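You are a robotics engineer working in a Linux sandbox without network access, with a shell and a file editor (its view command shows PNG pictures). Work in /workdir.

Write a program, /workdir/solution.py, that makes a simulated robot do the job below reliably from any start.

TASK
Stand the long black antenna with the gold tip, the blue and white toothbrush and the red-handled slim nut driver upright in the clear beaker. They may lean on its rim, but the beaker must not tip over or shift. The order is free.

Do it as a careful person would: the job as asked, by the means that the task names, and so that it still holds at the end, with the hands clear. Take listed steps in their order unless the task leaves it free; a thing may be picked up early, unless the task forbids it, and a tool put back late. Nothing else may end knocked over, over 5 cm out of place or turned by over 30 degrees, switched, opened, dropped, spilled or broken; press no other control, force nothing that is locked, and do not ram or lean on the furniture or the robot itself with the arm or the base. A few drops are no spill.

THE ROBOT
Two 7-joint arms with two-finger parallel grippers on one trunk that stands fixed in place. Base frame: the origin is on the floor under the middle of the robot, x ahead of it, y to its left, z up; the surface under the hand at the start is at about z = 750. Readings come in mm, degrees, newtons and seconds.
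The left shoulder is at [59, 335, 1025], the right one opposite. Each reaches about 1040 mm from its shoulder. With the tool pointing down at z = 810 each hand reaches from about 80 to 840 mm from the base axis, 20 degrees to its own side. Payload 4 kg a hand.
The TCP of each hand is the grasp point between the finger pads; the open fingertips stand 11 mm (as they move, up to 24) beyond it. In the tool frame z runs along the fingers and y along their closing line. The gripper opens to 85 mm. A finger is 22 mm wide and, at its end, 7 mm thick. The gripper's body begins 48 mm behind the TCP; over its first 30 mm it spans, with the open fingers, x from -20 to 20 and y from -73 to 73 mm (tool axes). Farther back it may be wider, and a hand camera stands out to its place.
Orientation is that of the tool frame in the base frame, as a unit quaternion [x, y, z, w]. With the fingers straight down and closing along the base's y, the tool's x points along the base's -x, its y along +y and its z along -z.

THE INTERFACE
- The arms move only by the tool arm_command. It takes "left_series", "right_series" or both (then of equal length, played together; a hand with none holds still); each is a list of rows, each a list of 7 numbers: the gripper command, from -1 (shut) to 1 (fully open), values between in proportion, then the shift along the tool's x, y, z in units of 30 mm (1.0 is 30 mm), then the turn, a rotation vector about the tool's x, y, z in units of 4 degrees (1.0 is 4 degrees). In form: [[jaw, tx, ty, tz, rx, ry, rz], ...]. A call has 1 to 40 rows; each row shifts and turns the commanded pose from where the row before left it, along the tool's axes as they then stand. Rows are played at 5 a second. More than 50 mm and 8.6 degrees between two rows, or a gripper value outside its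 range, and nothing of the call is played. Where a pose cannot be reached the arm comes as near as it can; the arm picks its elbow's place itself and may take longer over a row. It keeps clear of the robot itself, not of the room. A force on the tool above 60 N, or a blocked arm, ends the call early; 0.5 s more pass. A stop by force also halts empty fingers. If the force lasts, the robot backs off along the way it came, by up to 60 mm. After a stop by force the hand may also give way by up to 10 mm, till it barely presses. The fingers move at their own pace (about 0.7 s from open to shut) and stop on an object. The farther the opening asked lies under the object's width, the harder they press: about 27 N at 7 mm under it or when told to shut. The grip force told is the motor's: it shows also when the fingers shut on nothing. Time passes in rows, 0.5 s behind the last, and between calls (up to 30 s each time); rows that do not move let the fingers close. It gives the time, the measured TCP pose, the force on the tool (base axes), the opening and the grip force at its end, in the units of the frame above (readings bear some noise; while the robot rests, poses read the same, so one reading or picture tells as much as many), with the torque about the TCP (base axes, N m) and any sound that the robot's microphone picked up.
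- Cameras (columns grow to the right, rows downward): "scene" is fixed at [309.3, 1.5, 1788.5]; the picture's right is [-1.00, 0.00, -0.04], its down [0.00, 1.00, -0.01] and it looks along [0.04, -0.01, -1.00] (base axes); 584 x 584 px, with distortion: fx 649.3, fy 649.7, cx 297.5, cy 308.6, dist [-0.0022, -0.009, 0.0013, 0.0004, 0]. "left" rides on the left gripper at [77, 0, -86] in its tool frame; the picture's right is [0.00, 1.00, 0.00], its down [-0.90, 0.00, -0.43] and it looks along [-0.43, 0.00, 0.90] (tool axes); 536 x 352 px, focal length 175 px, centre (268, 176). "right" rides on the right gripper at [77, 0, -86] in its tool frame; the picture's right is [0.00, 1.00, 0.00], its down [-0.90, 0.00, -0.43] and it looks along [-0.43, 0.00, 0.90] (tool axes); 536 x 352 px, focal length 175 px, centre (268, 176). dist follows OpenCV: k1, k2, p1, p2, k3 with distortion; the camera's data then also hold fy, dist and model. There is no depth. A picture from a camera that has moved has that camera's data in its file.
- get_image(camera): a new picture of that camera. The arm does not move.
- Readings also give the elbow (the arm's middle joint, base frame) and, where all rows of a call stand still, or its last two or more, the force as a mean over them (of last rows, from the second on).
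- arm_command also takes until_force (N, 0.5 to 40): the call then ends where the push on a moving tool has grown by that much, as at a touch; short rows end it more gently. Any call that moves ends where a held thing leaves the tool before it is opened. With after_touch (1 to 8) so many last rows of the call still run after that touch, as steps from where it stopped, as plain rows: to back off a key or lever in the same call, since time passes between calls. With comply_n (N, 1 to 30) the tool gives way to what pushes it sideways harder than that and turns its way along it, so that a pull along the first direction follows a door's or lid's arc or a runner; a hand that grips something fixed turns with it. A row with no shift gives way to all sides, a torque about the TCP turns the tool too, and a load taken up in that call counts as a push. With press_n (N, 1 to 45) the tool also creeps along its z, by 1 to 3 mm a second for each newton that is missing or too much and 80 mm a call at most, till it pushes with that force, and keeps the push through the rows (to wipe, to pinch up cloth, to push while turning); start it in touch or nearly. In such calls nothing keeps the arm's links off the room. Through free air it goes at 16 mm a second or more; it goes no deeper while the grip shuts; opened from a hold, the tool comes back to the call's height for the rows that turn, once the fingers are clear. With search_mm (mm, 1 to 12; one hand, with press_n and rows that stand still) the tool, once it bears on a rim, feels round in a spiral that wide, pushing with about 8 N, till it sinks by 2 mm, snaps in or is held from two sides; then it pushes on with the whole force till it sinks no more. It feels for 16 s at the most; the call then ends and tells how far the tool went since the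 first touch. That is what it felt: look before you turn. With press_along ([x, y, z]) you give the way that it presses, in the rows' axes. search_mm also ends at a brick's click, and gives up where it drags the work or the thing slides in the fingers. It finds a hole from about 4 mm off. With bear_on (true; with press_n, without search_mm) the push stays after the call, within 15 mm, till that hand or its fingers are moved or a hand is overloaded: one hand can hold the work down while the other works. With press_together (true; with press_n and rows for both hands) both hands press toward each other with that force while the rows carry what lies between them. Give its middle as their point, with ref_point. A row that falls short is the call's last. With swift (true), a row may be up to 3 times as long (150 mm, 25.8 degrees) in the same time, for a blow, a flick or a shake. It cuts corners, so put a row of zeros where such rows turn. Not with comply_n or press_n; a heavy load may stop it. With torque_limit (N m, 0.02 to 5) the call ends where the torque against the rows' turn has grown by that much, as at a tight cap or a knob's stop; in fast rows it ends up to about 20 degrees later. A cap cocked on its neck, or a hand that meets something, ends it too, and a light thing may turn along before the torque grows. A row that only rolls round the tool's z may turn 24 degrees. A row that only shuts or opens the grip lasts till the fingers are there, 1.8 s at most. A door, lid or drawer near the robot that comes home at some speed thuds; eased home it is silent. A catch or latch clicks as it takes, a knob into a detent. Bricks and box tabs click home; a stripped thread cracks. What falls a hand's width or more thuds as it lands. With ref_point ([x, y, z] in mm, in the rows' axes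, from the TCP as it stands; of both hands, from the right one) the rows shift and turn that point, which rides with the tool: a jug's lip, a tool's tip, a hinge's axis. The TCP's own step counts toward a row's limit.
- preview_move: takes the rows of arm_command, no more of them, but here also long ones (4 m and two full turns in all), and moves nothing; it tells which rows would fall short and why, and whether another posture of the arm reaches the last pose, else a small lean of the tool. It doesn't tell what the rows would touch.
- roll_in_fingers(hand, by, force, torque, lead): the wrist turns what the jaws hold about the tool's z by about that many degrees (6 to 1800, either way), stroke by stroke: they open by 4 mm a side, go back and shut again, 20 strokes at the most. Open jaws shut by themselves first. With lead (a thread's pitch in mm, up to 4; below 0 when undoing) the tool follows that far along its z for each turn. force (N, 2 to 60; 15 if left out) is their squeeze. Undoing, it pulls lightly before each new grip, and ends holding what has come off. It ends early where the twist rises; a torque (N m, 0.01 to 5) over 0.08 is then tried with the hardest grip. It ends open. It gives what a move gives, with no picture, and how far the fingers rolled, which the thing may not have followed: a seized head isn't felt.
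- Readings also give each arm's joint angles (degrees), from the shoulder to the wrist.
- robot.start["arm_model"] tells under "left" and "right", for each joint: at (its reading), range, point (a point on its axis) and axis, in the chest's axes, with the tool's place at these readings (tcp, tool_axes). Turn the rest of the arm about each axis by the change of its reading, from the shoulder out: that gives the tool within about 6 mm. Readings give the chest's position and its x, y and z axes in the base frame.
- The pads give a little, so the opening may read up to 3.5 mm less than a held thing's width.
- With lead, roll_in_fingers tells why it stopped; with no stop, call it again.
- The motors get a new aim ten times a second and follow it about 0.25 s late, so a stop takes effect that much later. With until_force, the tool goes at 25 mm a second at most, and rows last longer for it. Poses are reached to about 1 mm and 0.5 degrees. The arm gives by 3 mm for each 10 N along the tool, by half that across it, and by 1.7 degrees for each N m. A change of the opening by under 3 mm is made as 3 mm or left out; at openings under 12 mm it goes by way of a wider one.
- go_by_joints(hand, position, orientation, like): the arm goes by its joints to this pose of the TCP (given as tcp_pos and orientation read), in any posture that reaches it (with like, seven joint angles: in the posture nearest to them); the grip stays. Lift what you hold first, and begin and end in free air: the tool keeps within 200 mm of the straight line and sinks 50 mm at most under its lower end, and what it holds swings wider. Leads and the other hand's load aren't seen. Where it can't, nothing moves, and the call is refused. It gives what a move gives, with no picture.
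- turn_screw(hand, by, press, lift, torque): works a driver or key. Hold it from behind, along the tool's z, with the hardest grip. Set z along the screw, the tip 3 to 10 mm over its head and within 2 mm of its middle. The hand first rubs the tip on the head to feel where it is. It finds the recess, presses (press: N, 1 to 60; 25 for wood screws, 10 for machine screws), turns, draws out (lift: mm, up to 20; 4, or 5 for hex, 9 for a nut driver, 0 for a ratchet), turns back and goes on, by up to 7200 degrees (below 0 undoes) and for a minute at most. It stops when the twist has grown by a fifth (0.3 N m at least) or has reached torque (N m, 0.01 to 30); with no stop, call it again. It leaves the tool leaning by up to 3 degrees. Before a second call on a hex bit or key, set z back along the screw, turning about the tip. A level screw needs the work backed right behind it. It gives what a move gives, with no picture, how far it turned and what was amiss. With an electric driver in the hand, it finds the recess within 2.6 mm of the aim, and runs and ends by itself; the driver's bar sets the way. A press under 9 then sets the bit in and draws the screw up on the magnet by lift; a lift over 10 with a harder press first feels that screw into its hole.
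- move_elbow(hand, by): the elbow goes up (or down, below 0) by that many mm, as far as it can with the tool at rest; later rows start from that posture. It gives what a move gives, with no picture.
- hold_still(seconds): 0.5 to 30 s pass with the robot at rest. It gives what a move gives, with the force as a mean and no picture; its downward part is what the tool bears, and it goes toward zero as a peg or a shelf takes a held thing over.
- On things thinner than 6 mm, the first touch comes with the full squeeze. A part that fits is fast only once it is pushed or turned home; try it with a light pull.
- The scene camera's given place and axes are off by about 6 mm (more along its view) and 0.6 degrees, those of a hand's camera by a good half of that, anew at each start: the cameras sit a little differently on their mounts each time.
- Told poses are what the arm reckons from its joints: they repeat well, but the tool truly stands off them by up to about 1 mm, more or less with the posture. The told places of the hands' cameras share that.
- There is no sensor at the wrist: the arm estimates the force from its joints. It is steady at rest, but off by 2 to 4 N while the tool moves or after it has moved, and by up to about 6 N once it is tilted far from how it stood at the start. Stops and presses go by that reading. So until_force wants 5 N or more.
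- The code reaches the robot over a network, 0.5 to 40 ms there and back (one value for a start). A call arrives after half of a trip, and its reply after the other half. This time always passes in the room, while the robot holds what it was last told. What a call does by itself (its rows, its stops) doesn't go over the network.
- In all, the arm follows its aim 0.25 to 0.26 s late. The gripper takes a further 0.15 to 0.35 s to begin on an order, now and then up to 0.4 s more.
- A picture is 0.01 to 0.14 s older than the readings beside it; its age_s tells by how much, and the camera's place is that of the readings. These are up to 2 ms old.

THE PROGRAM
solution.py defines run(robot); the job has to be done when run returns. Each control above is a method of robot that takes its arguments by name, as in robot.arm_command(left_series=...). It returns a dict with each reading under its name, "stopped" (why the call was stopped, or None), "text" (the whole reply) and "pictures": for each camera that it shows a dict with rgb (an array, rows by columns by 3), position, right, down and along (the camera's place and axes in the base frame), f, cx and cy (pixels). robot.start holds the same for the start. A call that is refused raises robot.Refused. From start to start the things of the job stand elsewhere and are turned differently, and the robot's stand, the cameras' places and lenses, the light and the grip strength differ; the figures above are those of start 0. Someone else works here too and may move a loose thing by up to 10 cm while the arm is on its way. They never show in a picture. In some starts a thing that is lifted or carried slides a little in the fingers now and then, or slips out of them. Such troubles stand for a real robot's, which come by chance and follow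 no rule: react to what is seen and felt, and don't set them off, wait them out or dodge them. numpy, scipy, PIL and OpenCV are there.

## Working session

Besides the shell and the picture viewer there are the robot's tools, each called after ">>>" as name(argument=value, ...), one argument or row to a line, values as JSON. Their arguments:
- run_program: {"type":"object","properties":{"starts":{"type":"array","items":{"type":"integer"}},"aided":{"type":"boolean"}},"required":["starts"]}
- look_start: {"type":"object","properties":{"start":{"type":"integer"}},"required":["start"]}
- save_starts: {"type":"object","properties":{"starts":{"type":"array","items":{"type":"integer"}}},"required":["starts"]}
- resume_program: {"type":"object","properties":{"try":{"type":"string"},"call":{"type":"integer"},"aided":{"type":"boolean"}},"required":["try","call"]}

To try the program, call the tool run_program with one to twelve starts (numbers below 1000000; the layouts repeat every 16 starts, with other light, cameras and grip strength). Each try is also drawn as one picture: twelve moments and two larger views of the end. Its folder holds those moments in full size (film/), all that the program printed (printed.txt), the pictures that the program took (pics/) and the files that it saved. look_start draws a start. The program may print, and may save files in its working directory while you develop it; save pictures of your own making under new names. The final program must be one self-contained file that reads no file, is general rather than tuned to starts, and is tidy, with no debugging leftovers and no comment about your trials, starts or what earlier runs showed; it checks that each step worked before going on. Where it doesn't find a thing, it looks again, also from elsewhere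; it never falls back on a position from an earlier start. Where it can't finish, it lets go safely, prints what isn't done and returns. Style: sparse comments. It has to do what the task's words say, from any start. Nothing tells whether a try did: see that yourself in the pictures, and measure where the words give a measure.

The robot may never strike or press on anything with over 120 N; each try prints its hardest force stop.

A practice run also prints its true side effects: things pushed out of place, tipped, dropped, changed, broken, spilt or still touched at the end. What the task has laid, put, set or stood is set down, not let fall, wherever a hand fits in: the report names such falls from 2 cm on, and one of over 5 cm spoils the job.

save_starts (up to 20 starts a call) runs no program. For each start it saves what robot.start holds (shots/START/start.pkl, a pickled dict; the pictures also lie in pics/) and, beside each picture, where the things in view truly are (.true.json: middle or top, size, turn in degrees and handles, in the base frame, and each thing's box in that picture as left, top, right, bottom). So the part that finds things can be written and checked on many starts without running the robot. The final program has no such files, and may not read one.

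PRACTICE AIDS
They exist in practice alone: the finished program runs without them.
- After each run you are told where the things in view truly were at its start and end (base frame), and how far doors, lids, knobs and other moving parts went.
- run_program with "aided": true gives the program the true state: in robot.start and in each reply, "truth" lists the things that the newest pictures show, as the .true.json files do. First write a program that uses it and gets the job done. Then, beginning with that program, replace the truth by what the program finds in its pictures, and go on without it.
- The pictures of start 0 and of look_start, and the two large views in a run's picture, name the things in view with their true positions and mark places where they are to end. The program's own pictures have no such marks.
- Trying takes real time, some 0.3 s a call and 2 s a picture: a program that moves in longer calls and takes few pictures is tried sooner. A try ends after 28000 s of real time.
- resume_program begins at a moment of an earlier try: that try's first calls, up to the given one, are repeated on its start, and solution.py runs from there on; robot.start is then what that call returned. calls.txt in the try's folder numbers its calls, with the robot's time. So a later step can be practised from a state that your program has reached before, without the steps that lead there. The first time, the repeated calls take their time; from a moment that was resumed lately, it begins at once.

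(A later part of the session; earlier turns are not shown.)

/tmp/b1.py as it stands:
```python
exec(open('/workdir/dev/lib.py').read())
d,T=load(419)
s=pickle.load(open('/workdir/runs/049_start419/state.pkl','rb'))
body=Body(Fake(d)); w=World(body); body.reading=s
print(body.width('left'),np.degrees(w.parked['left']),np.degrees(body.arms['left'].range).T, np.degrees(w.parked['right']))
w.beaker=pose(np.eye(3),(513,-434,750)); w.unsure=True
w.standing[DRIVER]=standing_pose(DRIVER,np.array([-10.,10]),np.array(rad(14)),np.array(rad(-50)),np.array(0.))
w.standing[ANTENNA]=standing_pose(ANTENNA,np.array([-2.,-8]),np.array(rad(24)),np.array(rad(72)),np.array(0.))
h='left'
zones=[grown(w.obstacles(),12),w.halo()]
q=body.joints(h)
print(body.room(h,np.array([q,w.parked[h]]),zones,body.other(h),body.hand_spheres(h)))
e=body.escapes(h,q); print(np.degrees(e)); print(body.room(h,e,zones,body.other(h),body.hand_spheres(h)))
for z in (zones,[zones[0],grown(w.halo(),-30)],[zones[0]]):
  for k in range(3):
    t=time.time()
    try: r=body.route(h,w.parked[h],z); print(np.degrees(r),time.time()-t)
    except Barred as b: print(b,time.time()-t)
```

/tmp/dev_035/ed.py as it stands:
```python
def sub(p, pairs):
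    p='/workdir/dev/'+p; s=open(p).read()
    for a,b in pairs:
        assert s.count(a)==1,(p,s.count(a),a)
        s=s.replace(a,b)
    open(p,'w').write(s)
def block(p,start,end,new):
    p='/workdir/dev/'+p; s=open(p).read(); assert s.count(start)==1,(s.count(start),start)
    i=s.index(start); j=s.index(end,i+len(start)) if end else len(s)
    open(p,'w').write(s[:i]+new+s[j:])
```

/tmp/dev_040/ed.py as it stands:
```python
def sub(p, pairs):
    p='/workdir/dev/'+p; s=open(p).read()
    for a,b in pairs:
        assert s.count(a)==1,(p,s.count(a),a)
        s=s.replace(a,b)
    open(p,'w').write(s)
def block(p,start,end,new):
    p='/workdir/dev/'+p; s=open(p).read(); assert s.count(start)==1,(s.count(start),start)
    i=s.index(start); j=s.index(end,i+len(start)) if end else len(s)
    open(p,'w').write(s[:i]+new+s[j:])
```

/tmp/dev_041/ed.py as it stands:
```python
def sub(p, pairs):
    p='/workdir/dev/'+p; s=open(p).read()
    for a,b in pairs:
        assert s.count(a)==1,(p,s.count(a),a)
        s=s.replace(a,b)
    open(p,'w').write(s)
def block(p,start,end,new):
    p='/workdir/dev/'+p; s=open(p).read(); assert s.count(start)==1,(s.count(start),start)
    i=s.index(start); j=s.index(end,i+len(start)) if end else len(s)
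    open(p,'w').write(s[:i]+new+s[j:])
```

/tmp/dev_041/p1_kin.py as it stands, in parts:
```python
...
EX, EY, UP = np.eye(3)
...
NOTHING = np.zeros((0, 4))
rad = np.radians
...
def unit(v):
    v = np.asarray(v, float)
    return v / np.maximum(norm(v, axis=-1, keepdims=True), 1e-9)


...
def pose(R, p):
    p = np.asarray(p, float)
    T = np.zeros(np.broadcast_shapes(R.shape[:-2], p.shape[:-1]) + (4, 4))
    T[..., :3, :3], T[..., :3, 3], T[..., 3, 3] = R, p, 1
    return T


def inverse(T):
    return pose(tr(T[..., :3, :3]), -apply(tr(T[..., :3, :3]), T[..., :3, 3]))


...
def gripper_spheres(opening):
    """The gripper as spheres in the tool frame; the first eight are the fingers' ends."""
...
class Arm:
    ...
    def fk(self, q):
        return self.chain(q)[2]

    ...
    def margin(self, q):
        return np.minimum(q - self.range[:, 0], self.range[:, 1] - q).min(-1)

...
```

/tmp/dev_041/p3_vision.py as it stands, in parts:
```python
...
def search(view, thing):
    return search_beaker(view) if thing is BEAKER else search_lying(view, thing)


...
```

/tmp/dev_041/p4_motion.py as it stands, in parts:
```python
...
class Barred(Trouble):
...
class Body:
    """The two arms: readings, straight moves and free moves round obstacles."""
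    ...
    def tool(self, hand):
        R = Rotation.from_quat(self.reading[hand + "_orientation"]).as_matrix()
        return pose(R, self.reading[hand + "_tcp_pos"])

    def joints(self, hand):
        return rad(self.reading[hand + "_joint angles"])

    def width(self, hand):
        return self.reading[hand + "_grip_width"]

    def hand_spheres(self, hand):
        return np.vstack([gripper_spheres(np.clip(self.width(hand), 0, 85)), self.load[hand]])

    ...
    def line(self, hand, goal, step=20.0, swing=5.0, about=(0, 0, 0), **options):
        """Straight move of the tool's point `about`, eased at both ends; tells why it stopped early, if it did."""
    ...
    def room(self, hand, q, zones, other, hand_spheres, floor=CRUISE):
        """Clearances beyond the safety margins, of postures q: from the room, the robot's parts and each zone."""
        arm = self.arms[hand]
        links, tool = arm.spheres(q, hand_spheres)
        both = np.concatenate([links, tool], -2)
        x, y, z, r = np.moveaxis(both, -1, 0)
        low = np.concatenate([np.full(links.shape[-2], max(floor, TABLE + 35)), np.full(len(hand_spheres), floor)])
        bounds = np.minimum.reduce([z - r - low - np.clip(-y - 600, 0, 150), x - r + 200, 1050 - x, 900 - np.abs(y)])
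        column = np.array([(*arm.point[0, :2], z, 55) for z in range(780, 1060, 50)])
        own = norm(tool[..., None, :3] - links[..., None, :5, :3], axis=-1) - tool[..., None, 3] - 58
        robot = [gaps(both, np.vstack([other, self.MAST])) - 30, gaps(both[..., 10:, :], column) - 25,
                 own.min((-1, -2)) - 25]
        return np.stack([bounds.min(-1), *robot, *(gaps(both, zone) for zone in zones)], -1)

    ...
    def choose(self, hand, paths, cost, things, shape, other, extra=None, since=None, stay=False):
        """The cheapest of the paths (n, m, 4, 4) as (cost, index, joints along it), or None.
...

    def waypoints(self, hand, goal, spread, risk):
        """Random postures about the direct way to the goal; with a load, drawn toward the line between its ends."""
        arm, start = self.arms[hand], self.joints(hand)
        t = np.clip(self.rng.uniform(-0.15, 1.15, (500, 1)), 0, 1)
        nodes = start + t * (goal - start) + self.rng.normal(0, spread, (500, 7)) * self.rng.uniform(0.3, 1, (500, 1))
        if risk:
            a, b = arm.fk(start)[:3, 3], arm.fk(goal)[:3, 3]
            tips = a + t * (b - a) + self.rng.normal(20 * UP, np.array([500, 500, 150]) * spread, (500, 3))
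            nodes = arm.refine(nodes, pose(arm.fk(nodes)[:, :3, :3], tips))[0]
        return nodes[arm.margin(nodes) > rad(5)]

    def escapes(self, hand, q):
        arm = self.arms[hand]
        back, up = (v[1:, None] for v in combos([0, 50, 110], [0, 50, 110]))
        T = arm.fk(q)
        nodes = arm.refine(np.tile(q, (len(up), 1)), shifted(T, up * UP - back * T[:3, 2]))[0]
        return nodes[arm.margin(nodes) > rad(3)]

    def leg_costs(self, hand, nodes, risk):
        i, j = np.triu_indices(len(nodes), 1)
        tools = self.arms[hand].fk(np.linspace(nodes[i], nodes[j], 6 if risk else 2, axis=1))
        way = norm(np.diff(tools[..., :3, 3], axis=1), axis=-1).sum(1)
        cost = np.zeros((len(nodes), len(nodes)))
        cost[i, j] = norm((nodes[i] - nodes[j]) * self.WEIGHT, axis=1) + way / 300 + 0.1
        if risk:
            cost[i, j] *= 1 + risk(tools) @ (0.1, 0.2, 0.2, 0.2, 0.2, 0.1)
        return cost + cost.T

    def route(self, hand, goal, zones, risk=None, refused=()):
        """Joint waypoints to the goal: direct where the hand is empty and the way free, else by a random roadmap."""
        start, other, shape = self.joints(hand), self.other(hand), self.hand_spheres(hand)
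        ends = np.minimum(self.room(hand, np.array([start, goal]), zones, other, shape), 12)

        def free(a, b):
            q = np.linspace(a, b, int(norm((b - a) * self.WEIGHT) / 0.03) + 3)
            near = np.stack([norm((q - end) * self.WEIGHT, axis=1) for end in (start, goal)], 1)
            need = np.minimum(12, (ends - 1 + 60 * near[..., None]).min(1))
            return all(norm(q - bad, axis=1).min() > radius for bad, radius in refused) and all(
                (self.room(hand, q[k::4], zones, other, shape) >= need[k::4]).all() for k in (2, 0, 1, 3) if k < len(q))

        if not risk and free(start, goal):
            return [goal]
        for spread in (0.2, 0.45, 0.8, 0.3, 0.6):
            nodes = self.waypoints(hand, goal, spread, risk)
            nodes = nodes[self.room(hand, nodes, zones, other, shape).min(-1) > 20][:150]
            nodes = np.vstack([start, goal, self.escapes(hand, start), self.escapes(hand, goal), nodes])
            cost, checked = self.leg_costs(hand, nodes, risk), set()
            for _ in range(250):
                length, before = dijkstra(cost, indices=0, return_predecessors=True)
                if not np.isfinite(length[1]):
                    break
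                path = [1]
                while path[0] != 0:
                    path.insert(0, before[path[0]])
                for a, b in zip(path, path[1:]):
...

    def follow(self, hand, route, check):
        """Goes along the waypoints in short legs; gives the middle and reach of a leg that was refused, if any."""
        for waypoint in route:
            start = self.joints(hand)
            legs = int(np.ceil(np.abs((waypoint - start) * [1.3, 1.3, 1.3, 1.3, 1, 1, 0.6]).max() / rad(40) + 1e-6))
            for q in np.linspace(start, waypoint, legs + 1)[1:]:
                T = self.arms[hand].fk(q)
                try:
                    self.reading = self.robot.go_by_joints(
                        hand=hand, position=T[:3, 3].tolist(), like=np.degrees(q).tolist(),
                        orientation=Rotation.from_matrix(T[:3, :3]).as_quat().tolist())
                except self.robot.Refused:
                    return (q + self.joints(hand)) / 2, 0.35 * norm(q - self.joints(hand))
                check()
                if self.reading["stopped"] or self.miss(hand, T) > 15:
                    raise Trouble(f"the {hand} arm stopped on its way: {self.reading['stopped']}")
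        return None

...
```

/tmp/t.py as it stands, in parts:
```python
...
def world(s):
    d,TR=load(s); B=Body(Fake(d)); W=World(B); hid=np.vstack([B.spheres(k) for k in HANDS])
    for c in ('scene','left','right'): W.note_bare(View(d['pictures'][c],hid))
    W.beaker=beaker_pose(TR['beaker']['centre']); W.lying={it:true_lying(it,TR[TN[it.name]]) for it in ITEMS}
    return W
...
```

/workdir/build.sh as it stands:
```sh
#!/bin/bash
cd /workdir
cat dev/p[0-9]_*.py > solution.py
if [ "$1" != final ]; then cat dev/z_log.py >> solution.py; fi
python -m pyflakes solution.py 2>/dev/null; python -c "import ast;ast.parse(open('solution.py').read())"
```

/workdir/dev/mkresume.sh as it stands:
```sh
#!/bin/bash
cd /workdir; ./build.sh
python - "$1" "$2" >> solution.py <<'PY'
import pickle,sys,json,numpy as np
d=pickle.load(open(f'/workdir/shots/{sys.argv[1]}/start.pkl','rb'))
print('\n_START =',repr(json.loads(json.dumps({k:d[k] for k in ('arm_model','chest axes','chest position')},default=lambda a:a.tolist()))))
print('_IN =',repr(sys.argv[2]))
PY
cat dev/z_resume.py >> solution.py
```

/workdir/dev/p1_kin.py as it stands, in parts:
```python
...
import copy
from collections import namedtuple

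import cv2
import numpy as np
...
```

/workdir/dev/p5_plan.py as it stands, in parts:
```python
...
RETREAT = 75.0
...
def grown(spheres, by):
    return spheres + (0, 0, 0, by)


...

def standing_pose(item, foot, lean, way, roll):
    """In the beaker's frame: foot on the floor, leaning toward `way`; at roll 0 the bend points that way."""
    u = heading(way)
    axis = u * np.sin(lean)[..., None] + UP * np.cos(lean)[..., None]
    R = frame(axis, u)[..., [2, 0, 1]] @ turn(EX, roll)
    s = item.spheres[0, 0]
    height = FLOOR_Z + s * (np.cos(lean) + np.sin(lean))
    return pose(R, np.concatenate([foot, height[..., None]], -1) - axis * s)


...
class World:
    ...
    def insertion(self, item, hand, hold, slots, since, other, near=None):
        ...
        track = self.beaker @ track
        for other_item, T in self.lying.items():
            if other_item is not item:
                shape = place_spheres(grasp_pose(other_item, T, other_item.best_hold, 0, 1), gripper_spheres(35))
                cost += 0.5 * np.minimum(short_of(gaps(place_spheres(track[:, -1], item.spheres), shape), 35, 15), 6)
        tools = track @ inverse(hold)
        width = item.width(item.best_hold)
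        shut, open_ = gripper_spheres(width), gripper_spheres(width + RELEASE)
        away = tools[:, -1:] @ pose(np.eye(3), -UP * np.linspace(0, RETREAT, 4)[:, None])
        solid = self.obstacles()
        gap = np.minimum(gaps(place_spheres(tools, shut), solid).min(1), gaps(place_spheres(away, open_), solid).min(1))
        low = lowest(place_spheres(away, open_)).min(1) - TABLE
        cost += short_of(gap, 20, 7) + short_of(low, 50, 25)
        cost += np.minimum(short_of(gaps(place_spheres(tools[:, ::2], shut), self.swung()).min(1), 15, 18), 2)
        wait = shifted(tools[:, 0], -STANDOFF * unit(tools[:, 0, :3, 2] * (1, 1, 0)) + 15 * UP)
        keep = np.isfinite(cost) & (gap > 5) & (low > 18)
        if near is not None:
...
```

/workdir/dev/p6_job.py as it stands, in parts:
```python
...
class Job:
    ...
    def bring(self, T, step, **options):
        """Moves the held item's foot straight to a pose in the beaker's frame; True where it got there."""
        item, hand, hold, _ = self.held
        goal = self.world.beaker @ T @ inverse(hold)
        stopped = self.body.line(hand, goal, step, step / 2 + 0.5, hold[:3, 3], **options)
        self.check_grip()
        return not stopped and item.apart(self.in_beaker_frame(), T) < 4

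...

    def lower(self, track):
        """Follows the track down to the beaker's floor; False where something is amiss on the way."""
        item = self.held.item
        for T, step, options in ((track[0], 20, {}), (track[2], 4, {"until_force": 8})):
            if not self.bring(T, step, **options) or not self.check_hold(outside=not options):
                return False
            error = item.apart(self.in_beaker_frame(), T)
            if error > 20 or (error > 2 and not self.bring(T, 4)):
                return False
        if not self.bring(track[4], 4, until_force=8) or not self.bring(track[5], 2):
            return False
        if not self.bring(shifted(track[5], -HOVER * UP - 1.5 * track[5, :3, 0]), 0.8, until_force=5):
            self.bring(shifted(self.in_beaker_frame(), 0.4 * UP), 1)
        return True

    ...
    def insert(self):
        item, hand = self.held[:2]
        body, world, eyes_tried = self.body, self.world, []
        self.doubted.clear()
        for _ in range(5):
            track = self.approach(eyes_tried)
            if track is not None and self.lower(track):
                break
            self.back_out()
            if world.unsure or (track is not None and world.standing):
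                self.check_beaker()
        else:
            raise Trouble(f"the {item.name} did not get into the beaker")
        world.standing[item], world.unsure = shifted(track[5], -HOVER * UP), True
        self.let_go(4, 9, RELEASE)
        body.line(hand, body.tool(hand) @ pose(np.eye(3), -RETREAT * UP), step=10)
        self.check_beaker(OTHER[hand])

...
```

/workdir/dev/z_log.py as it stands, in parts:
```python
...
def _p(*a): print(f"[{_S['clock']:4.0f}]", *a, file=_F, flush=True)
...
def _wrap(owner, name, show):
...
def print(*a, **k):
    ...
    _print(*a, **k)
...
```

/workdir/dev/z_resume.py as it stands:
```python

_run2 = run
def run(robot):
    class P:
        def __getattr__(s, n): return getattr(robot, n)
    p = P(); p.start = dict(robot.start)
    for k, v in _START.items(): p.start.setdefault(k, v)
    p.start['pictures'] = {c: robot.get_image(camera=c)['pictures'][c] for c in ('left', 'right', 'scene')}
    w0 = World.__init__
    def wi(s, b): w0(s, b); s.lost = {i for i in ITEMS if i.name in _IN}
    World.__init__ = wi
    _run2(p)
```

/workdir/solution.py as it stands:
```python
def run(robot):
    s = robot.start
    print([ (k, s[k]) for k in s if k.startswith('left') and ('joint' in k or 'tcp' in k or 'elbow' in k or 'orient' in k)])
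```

>>> resume_program(
  try="047_start419",
  call=127,
)

```text
start 419: the program ran to its end; ended at 292 s after 0 calls; force stops 0; side effects: long antenna is still touched; picture: runs/052_start419/film.png
truly, at the start (base frame, mm): toothbrush middle [609.0, -67.0, 758.0], turned 129.0 degrees; beaker middle [513.0, -434.0, 785.0], turned -4.0 degrees; nut driver middle [259.0, 21.0, 759.0], turned -83.0 degrees; long antenna middle [373.0, -132.0, 755.0], turned -22.0 degrees; sponge middle [340.0, -380.0, 766.0]; front right bare motor middle [612.0, -284.0, 771.0], turned to -0.0 degrees (shut 0.0, open 360.0); cleaning dish middle [340.0, -530.0, 763.0], turned 180.0 degrees; front left bare motor middle [663.0, -442.0, 771.0], turned to 0.0 degrees (shut 0.0, open 360.0); bare quadcopter middle [715.0, -338.0, 780.0], turned -162.0 degrees
truly, at the end (base frame, mm): toothbrush middle [609.0, -67.0, 758.0], turned 129.0 degrees; beaker middle [513.0, -434.0, 785.0], turned -4.0 degrees; nut driver middle [523.0, -446.0, 831.0], turned 57.0 degrees; long antenna middle [527.0, -393.0, 854.0], turned -107.0 degrees; front right bare motor middle [612.0, -284.0, 771.0], turned to -0.0 degrees (shut 0.0, open 360.0); front left bare motor middle [663.0, -442.0, 771.0], turned to 0.0 degrees (shut 0.0, open 360.0); sponge middle [340.0, -380.0, 766.0]; bare quadcopter middle [715.0, -338.0, 780.0], turned -162.0 degrees; cleaning dish middle [340.0, -530.0, 763.0], turned 180.0 degrees; rear right bare motor middle [754.0, -238.0, 771.0], turned to -0.0 degrees (shut 0.0, open 360.0); pliers middle [372.0, -680.0, 758.0], turned -100.0 degrees; rear left bare motor middle [806.0, -396.0, 771.0], turned to 0.0 degrees (shut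 0.0, open 360.0); second head strap link middle [683.0, -119.0, 762.0], turned to -0.0 degrees (shut -60.0, open 60.0); first head strap link middle [709.0, -134.0, 762.0], turned to -0.0 degrees (shut -60.0, open 60.0); third head strap link middle [670.0, -90.0, 762.0], turned to -0.0 degrees (shut -60.0, open 60.0); spiral cable wrap middle [708.0, -102.0, 756.0], turned 112.0 degrees
truly, parts that move: front right bare motor turns from 0 (shut) to 360 (open) degrees: -0 at the start, -0 to -0 on the way, -0 at the end; front left bare motor turns from 0 (shut) to 360 (open) degrees: 0 at the start, 0 to 0 on the way, 0 at the end; rear right bare motor turns from 0 (shut) to 360 (open) degrees: -0 at the start, -0 to -0 on the way, -0 at the end; rear left bare motor turns from 0 (shut) to 360 (open) degrees: 0 at the start, 0 to 0 on the way, 0 at the end; second head strap link turns from -60 (shut) to 60 (open) degrees: -0 at the start, -0 to -0 on the way, -0 at the end; first head strap link turns from -60 (shut) to 60 (open) degrees: -0 at the start, -0 to -0 on the way, -0 at the end; third head strap link turns from -60 (shut) to 60 (open) degrees: -0 at the start, -0 to -0 on the way, -0 at the end
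[('left_tcp_pos', [505.2, -397.5, 866.0]), ('left_orientation', [0.709, -0.012, 0.676, 0.201]), ('left_joint angles', [76.4, 82.9, -0.4, 48.9, -68.1, -67.5, 28.3]), ('left_elbow', [163.0, -75.1, 1077.1]), ("left joints allow a turn about the tool's z of", [150.0, -210.0])]
```

```bash
cd /workdir && python - <<'E'
exec(open('dev/ed.py').read())
sub('p4_motion.py',[('''    def leg_costs(self, hand, nodes, risk):
''','''    def way_out(self, hand, q, room):
        """Short steps from a tight posture, each toward more room on every side that lacks it."""
        nodes = [q]
        while len(nodes) < 9 and room(nodes[-1]).min() < 25:
            steps = nodes[-1] + 0.1 * unit(self.rng.normal(size=(250, 7))) / self.WEIGHT
            gain = (np.minimum(room(steps), 45) - np.minimum(room(nodes[-1]), 25)).min(-1)
            nodes.append(steps[np.argmax(gain - 100 * (self.arms[hand].margin(steps) < rad(3)))])
        return np.array(nodes)[1:]

    def leg_costs(self, hand, nodes, risk):
'''),
('''        ends = np.minimum(self.room(hand, np.array([start, goal]), zones, other, shape), 12)

''','''        room = partial(self.room, hand, zones=zones, other=other, hand_spheres=shape)
        ends = np.minimum(room(np.array([start, goal])), 12)

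'''),
('''                (self.room(hand, q[k::4], zones, other, shape) >= need[k::4]).all() for k in (2, 0, 1, 3) if k < len(q))
''','''                (room(q[k::4]) >= need[k::4]).all() for k in (2, 0, 1, 3) if k < len(q))
'''),
('''        for spread in (0.2, 0.45, 0.8, 0.3, 0.6):
            nodes = self.waypoints(hand, goal, spread, risk)
            nodes = nodes[self.room(hand, nodes, zones, other, shape).min(-1) > 20][:150]
            nodes = np.vstack([start, goal, self.escapes(hand, start), self.escapes(hand, goal), nodes])
''','''        for again, spread in enumerate((0.2, 0.45, 0.8, 0.3, 0.6)):
            nodes = self.waypoints(hand, goal, spread, risk)
            exits = [self.way_out(hand, end, room) if again % 2 else self.escapes(hand, end) for end in (start, goal)]
            nodes = np.vstack([start, goal, *exits, nodes[room(nodes).min(-1) > 20][:150]])
''')])
sub('p1_kin.py',[('from collections import namedtuple\n','from collections import namedtuple\nfrom functools import partial\n')])
sub('p6_job.py',[('''    def lower(self, track):
''','''    def has_room(self, track):
        """Whether the arm can follow the track and draw back from its end, with the item as it sits by now."""
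        item, hand, hold, _ = self.held
        tools = self.world.beaker @ track[[2, 4, 5]] @ inverse(hold)
        path = np.array([*tools, drawn_back(tools[-1], RETREAT)])
        shape, other = gripper_spheres(item.width(item.best_hold)), grown(self.body.other(hand), -12)
        return self.body.choose(hand, path[None], np.zeros(1), NOTHING, shape, other, stay=True) is not None

    def lower(self, track):
'''),
('''            if error > 20 or (error > 2 and not self.bring(T, 4)):
''','''            if error > 20 or not self.has_room(track) or (error > 2 and not self.bring(T, 4)):
'''),
('''body.line(hand, body.tool(hand) @ pose(np.eye(3), -RETREAT * UP), step=10)''','''body.line(hand, drawn_back(body.tool(hand), RETREAT), step=10)''')])
sub('p5_plan.py',[('''def standing_pose(item,''','''def drawn_back(tool, by):
    return tool @ pose(np.eye(3), -UP * by)


def standing_pose(item,'''),
('''away = tools[:, -1:] @ pose(np.eye(3), -UP * np.linspace(0, RETREAT, 4)[:, None])''','''away = drawn_back(tools[:, -1:], np.linspace(0, RETREAT, 4)[:, None])''')])
E
cat >> dev/z_log.py <<'E'
_wrap(Job, 'has_room', lambda r, j, t: None if r else 'NO ROOM')
_fol = Body.follow
def _fol2(b, hand, route, check):
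    m = b.room(hand, b.joints(hand), [], b.other(hand), b.hand_spheres(hand), 0)
    if m.min() < -5: _p('TIGHT', hand, m.round())
    return _fol(b, hand, route, check)
Body.follow = _fol2
E
cat > /tmp/b3.py <<'E'
exec(open('/tmp/b1.py').read().split('e=body.esc')[0])
for z in (zones,):
  for k in range(12):
    t=time.time()
    try:
        r=body.route(h,w.parked[h],z); print(len(r),round(time.time()-t,1),[body.arms[h].fk(x)[:3,3].round().tolist() for x in r])
    except Barred as b: print(b,time.time()-t)
room = partial(body.room, h, zones=zones, other=body.other(h), hand_spheres=body.hand_spheres(h))
print(room(body.way_out(h,q,room)))
E
OMP_NUM_THREADS=1 python /tmp/b3.py
```

```text
21.3 [-110.     21.63  -81.76   97.87   21.76   79.66   -5.23] [[-175. -126. -175.    2. -175. -117. -175.]
 [ 175.  126.  175.  145.  175.  117.  175.]] [-109.8    21.82  -80.57   97.25   21.88   79.77   -4.16]
[[-27.57 -48.38 429.59 284.62  43.38 -32.77]
 [140.86 214.31 223.85 178.36 789.95 769.06]]
no free way for the left arm 4.013521671295166
no free way for the left arm 3.9370479583740234
no free way for the left arm 3.8108348846435547
no free way for the left arm 3.8432233333587646
no free way for the left arm 3.7301406860351562
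no free way for the left arm 3.4475996494293213
no free way for the left arm 3.7351088523864746
no free way for the left arm 3.781954288482666
no free way for the left arm 3.9083266258239746
no free way for the left arm 3.741607427597046
no free way for the left arm 3.4626152515411377
no free way for the left arm 3.511706590652466
[[-19.18 -42.83 426.54 269.3   51.27 -27.81]
 [ -2.   -30.28 433.74 269.92  40.08 -14.46]
 [ 19.77 -12.16 443.17 269.72  54.61  27.35]
 [ 37.21  11.11 443.55 263.29  88.16  44.58]
 [ 45.64  40.15 449.02 272.4   88.98  49.96]]
```

```bash
cd /workdir && python - <<'E'
exec(open('dev/ed.py').read())
block('p4_motion.py','    def way_out(self','    def leg_costs','''    def way_out(self, hand, q, room):
        """Short steps from q on, each toward more room on every side that lacks it."""
        nodes = [q]
        while len(nodes) < 9 and (now := room(nodes[-1])).min() < 25:
            steps = nodes[-1] + 0.1 * unit(self.rng.normal(size=(400, 7))) / self.WEIGHT
            gain = (np.minimum(room(steps), 45) - np.minimum(now, 25)).min(-1)
            gain[self.arms[hand].margin(steps) < rad(3)] = -np.inf
            if gain.max() < 0:
                break
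            nodes.append(steps[np.argmax(gain)])
        return nodes

''')
block('p4_motion.py','    def route(self','    def follow','''    def roadmap(self, hand, start, goal, room, risk, refused):
        """Joint waypoints to the goal, or None: direct where the hand is empty and the way free, else by a search."""
        ends = np.minimum(room(np.array([start, goal])), 12)

        def free(a, b):
            q = np.linspace(a, b, int(norm((b - a) * self.WEIGHT) / 0.03) + 3)
            near = np.stack([norm((q - end) * self.WEIGHT, axis=1) for end in (start, goal)], 1)
            need = np.minimum(12, (ends - 1 + 60 * near[..., None]).min(1))
            return all(norm(q - bad, axis=1).min() > radius for bad, radius in refused) and all(
                (room(q[k::4]) >= need[k::4]).all() for k in (2, 0, 1, 3) if k < len(q))

        if not risk and free(start, goal):
            return [goal]
        for spread in (0.2, 0.45, 0.8, 0.3, 0.6):
            nodes = self.waypoints(hand, start, goal, spread, risk)
            nodes = nodes[room(nodes).min(-1) > 20][:150]
            nodes = np.vstack([start, goal, self.escapes(hand, start), self.escapes(hand, goal), nodes])
            cost, checked = self.leg_costs(hand, nodes, risk), set()
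            for _ in range(250):
                length, before = dijkstra(cost, indices=0, return_predecessors=True)
                if not np.isfinite(length[1]):
                    break
                path = [1]
                while path[0] != 0:
                    path.insert(0, before[path[0]])
                for a, b in zip(path, path[1:]):
                    if (a, b) not in checked and not free(nodes[a], nodes[b]):
                        cost[a, b] = cost[b, a] = 0
                        cost[[a, b]] *= 1.01
                        break
                    checked.add((a, b))
                else:
                    return list(nodes[path[1:]])
        return None

    def route(self, hand, goal, zones, risk=None, refused=()):
        """Joint waypoints to the goal; where none are found at once, the arm first edges out of its tight spot."""
        room = partial(self.room, hand, zones=zones, other=self.other(hand), hand_spheres=self.hand_spheres(hand))
        if way := self.roadmap(hand, self.joints(hand), goal, room, risk, refused):
            return way
        out, into = (self.way_out(hand, q, room) for q in (self.joints(hand), goal))
        if way := self.roadmap(hand, out[-1], into[-1], room, risk, refused):
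            return out[1:] + way + into[-2::-1]
        raise Barred(f"no free way for the {hand} arm")

''')
sub('p4_motion.py',[('def waypoints(self, hand, goal, spread, risk):','def waypoints(self, hand, start, goal, spread, risk):'),
('''        arm, start = self.arms[hand], self.joints(hand)
        t = np.clip''','''        arm = self.arms[hand]
        t = np.clip''')])
E
python -c "print([1][-2::-1],[1,2,3][-2::-1])"
sed -i 's/print(room(body.way_out(h,q,room)))/print(room(np.array(body.way_out(h,q,room))))/' /tmp/b3.py
OMP_NUM_THREADS=1 python /tmp/b3.py
```

```text
[] [2, 1]
21.3 [-110.     21.63  -81.76   97.87   21.76   79.66   -5.23] [[-175. -126. -175.    2. -175. -117. -175.]
 [ 175.  126.  175.  145.  175.  117.  175.]] [-109.8    21.82  -80.57   97.25   21.88   79.77   -4.16]
[[-27.57 -48.38 429.59 284.62  43.38 -32.77]
 [140.86 214.31 223.85 178.36 789.95 769.06]]
5 3.4 [[455.0, -340.0, 873.0], [470.0, -312.0, 885.0], [504.0, -269.0, 906.0], [530.0, -253.0, 945.0], [283.0, 590.0, 1055.0]]
6 3.5 [[456.0, -338.0, 872.0], [469.0, -314.0, 912.0], [492.0, -277.0, 939.0], [510.0, -263.0, 982.0], [527.0, -257.0, 1028.0], [283.0, 590.0, 1055.0]]
6 3.7 [[458.0, -340.0, 881.0], [465.0, -344.0, 937.0], [483.0, -330.0, 982.0], [505.0, -304.0, 1011.0], [528.0, -264.0, 1021.0], [283.0, 590.0, 1055.0]]
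6 3.8 [[473.0, -331.0, 870.0], [493.0, -297.0, 889.0], [507.0, -271.0, 900.0], [531.0, -246.0, 931.0], [543.0, -243.0, 975.0], [283.0, 590.0, 1055.0]]
6 4.0 [[454.0, -345.0, 875.0], [473.0, -311.0, 888.0], [481.0, -296.0, 889.0], [505.0, -269.0, 907.0], [532.0, -252.0, 942.0], [283.0, 590.0, 1055.0]]
7 4.0 [[455.0, -342.0, 875.0], [471.0, -319.0, 891.0], [483.0, -285.0, 909.0], [503.0, -267.0, 932.0], [513.0, -262.0, 982.0], [537.0, -243.0, 1017.0], [283.0, 590.0, 1055.0]]
6 4.0 [[461.0, -341.0, 886.0], [469.0, -341.0, 929.0], [480.0, -345.0, 979.0], [505.0, -311.0, 1014.0], [519.0, -282.0, 1056.0], [283.0, 590.0, 1055.0]]
6 4.0 [[459.0, -338.0, 891.0], [466.0, -333.0, 924.0], [484.0, -316.0, 971.0], [514.0, -291.0, 1001.0], [534.0, -282.0, 1047.0], [283.0, 590.0, 1055.0]]
6 4.0 [[465.0, -339.0, 870.0], [485.0, -304.0, 878.0], [497.0, -283.0, 897.0], [512.0, -268.0, 921.0], [530.0, -264.0, 976.0], [283.0, 590.0, 1055.0]]
7 4.0 [[452.0, -345.0, 869.0], [466.0, -315.0, 881.0], [489.0, -282.0, 899.0], [503.0, -270.0, 940.0], [526.0, -268.0, 980.0], [543.0, -248.0, 1021.0], [283.0, 590.0, 1055.0]]
7 3.7 [[455.0, -343.0, 869.0], [472.0, -315.0, 904.0], [484.0, -281.0, 925.0], [503.0, -270.0, 962.0], [523.0, -266.0, 986.0], [565.0, -241.0, 997.0], [283.0, 590.0, 1055.0]]
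6 3.8 [[451.0, -346.0, 898.0], [466.0, -340.0, 948.0], [495.0, -326.0, 987.0], [507.0, -310.0, 1044.0], [544.0, -283.0, 1068.0], [283.0, 590.0, 1055.0]]
[[-27.57 -48.38 429.59 284.62  43.38 -32.77]
 [ -7.73 -41.38 433.1  270.45  45.15 -29.05]
 [  2.65 -31.64 436.69 263.27  37.81 -11.57]
 [ 12.07 -12.29 439.65 248.44  36.12  13.  ]
 [ 22.4   -1.25 440.71 241.58  35.29  28.97]
 [ 40.28  20.69 443.53 238.86  69.18  44.72]
 [ 50.53  53.18 453.91 247.99  67.74  46.95]]
```

```bash
cd /workdir && dev/mkresume.sh 419 "nut driver antenna" && python - <<'E'
s=open('solution.py').read()
s=s.replace("s.lost = {i for i in ITEMS if i.name in _IN}","""s.beaker=pose(np.eye(3),(513,-434,750)); s.unsure=True; s.standing={DRIVER:standing_pose(DRIVER,np.array([-10.,10]),np.array(rad(14)),np.array(rad(-50)),np.array(0.)),ANTENNA:standing_pose(ANTENNA,np.array([-2.,-8]),np.array(rad(24)),np.array(rad(72)),np.array(0.))}; b.opening['left']=21.3""")
open('solution.py','w').write(s)
E
```

```text
(no output)
```

>>> resume_program(
  try="047_start419",
  call=131,
)

```text
start 419: the program ran to its end; ended at 542 s after 100 calls; force stops 0; side effects: none; picture: runs/053_start419/film.png
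truly, at the start (base frame, mm): toothbrush middle [609.0, -67.0, 758.0], turned 129.0 degrees; beaker middle [513.0, -434.0, 785.0], turned -4.0 degrees; nut driver middle [259.0, 21.0, 759.0], turned -83.0 degrees; long antenna middle [373.0, -132.0, 755.0], turned -22.0 degrees; sponge middle [340.0, -380.0, 766.0]; front right bare motor middle [612.0, -284.0, 771.0], turned to -0.0 degrees (shut 0.0, open 360.0); cleaning dish middle [340.0, -530.0, 763.0], turned 180.0 degrees; front left bare motor middle [663.0, -442.0, 771.0], turned to 0.0 degrees (shut 0.0, open 360.0); bare quadcopter middle [715.0, -338.0, 780.0], turned -162.0 degrees
truly, at the end (base frame, mm): toothbrush middle [482.0, -438.0, 845.0], turned -171.0 degrees; beaker middle [513.0, -434.0, 785.0], turned -4.0 degrees; nut driver middle [523.0, -446.0, 831.0], turned 57.0 degrees; long antenna middle [528.0, -390.0, 854.0], turned -110.0 degrees; cleaning dish middle [340.0, -530.0, 763.0], turned 180.0 degrees; pliers middle [372.0, -680.0, 758.0], turned -100.0 degrees; dish cloth middle [399.0, 520.0, 751.0], its own corners [[534.0, 681.0, 751.0], [240.0, 654.0, 752.0], [262.0, 361.0, 751.0], [560.0, 383.0, 752.0]], 100% lying open; sponge middle [340.0, -380.0, 766.0]
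truly, parts that move: front right bare motor turns from 0 (shut) to 360 (open) degrees: -0 at the start, -0 to -0 on the way, -0 at the end; front left bare motor turns from 0 (shut) to 360 (open) degrees: 0 at the start, 0 to 0 on the way, 0 at the end; rear right bare motor turns from 0 (shut) to 360 (open) degrees: -0 at the start, -0 to -0 on the way, -0 at the end; second head strap link turns from -60 (shut) to 60 (open) degrees: -0 at the start, -0 to -0 on the way, -0 at the end; first head strap link turns from -60 (shut) to 60 (open) degrees: -0 at the start, -0 to -0 on the way, -0 at the end; rear left bare motor turns from 0 (shut) to 360 (open) degrees: 0 at the start, 0 to 0 on the way, 0 at the end; third head strap link turns from -60 (shut) to 60 (open) degrees: -0 at the start, -0 to -0 on the way, -0 at the end; fourth head strap link turns from -60 (shut) to 60 (open) degrees: -0 at the start, -0 to -0 on the way, -0 at the end
All three stand in the beaker.
```

```bash
cd /workdir && ./build.sh && cat dev/brief.sh
```

```text
#!/bin/bash
for f in /workdir/runs/$1/log.txt; do echo "== $f"; grep -E "$2" $f | sed -E 's/ \([0-9.]+s (#[0-9]+)\)/ \1/' | cut -c1-${3:-170}; done
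```

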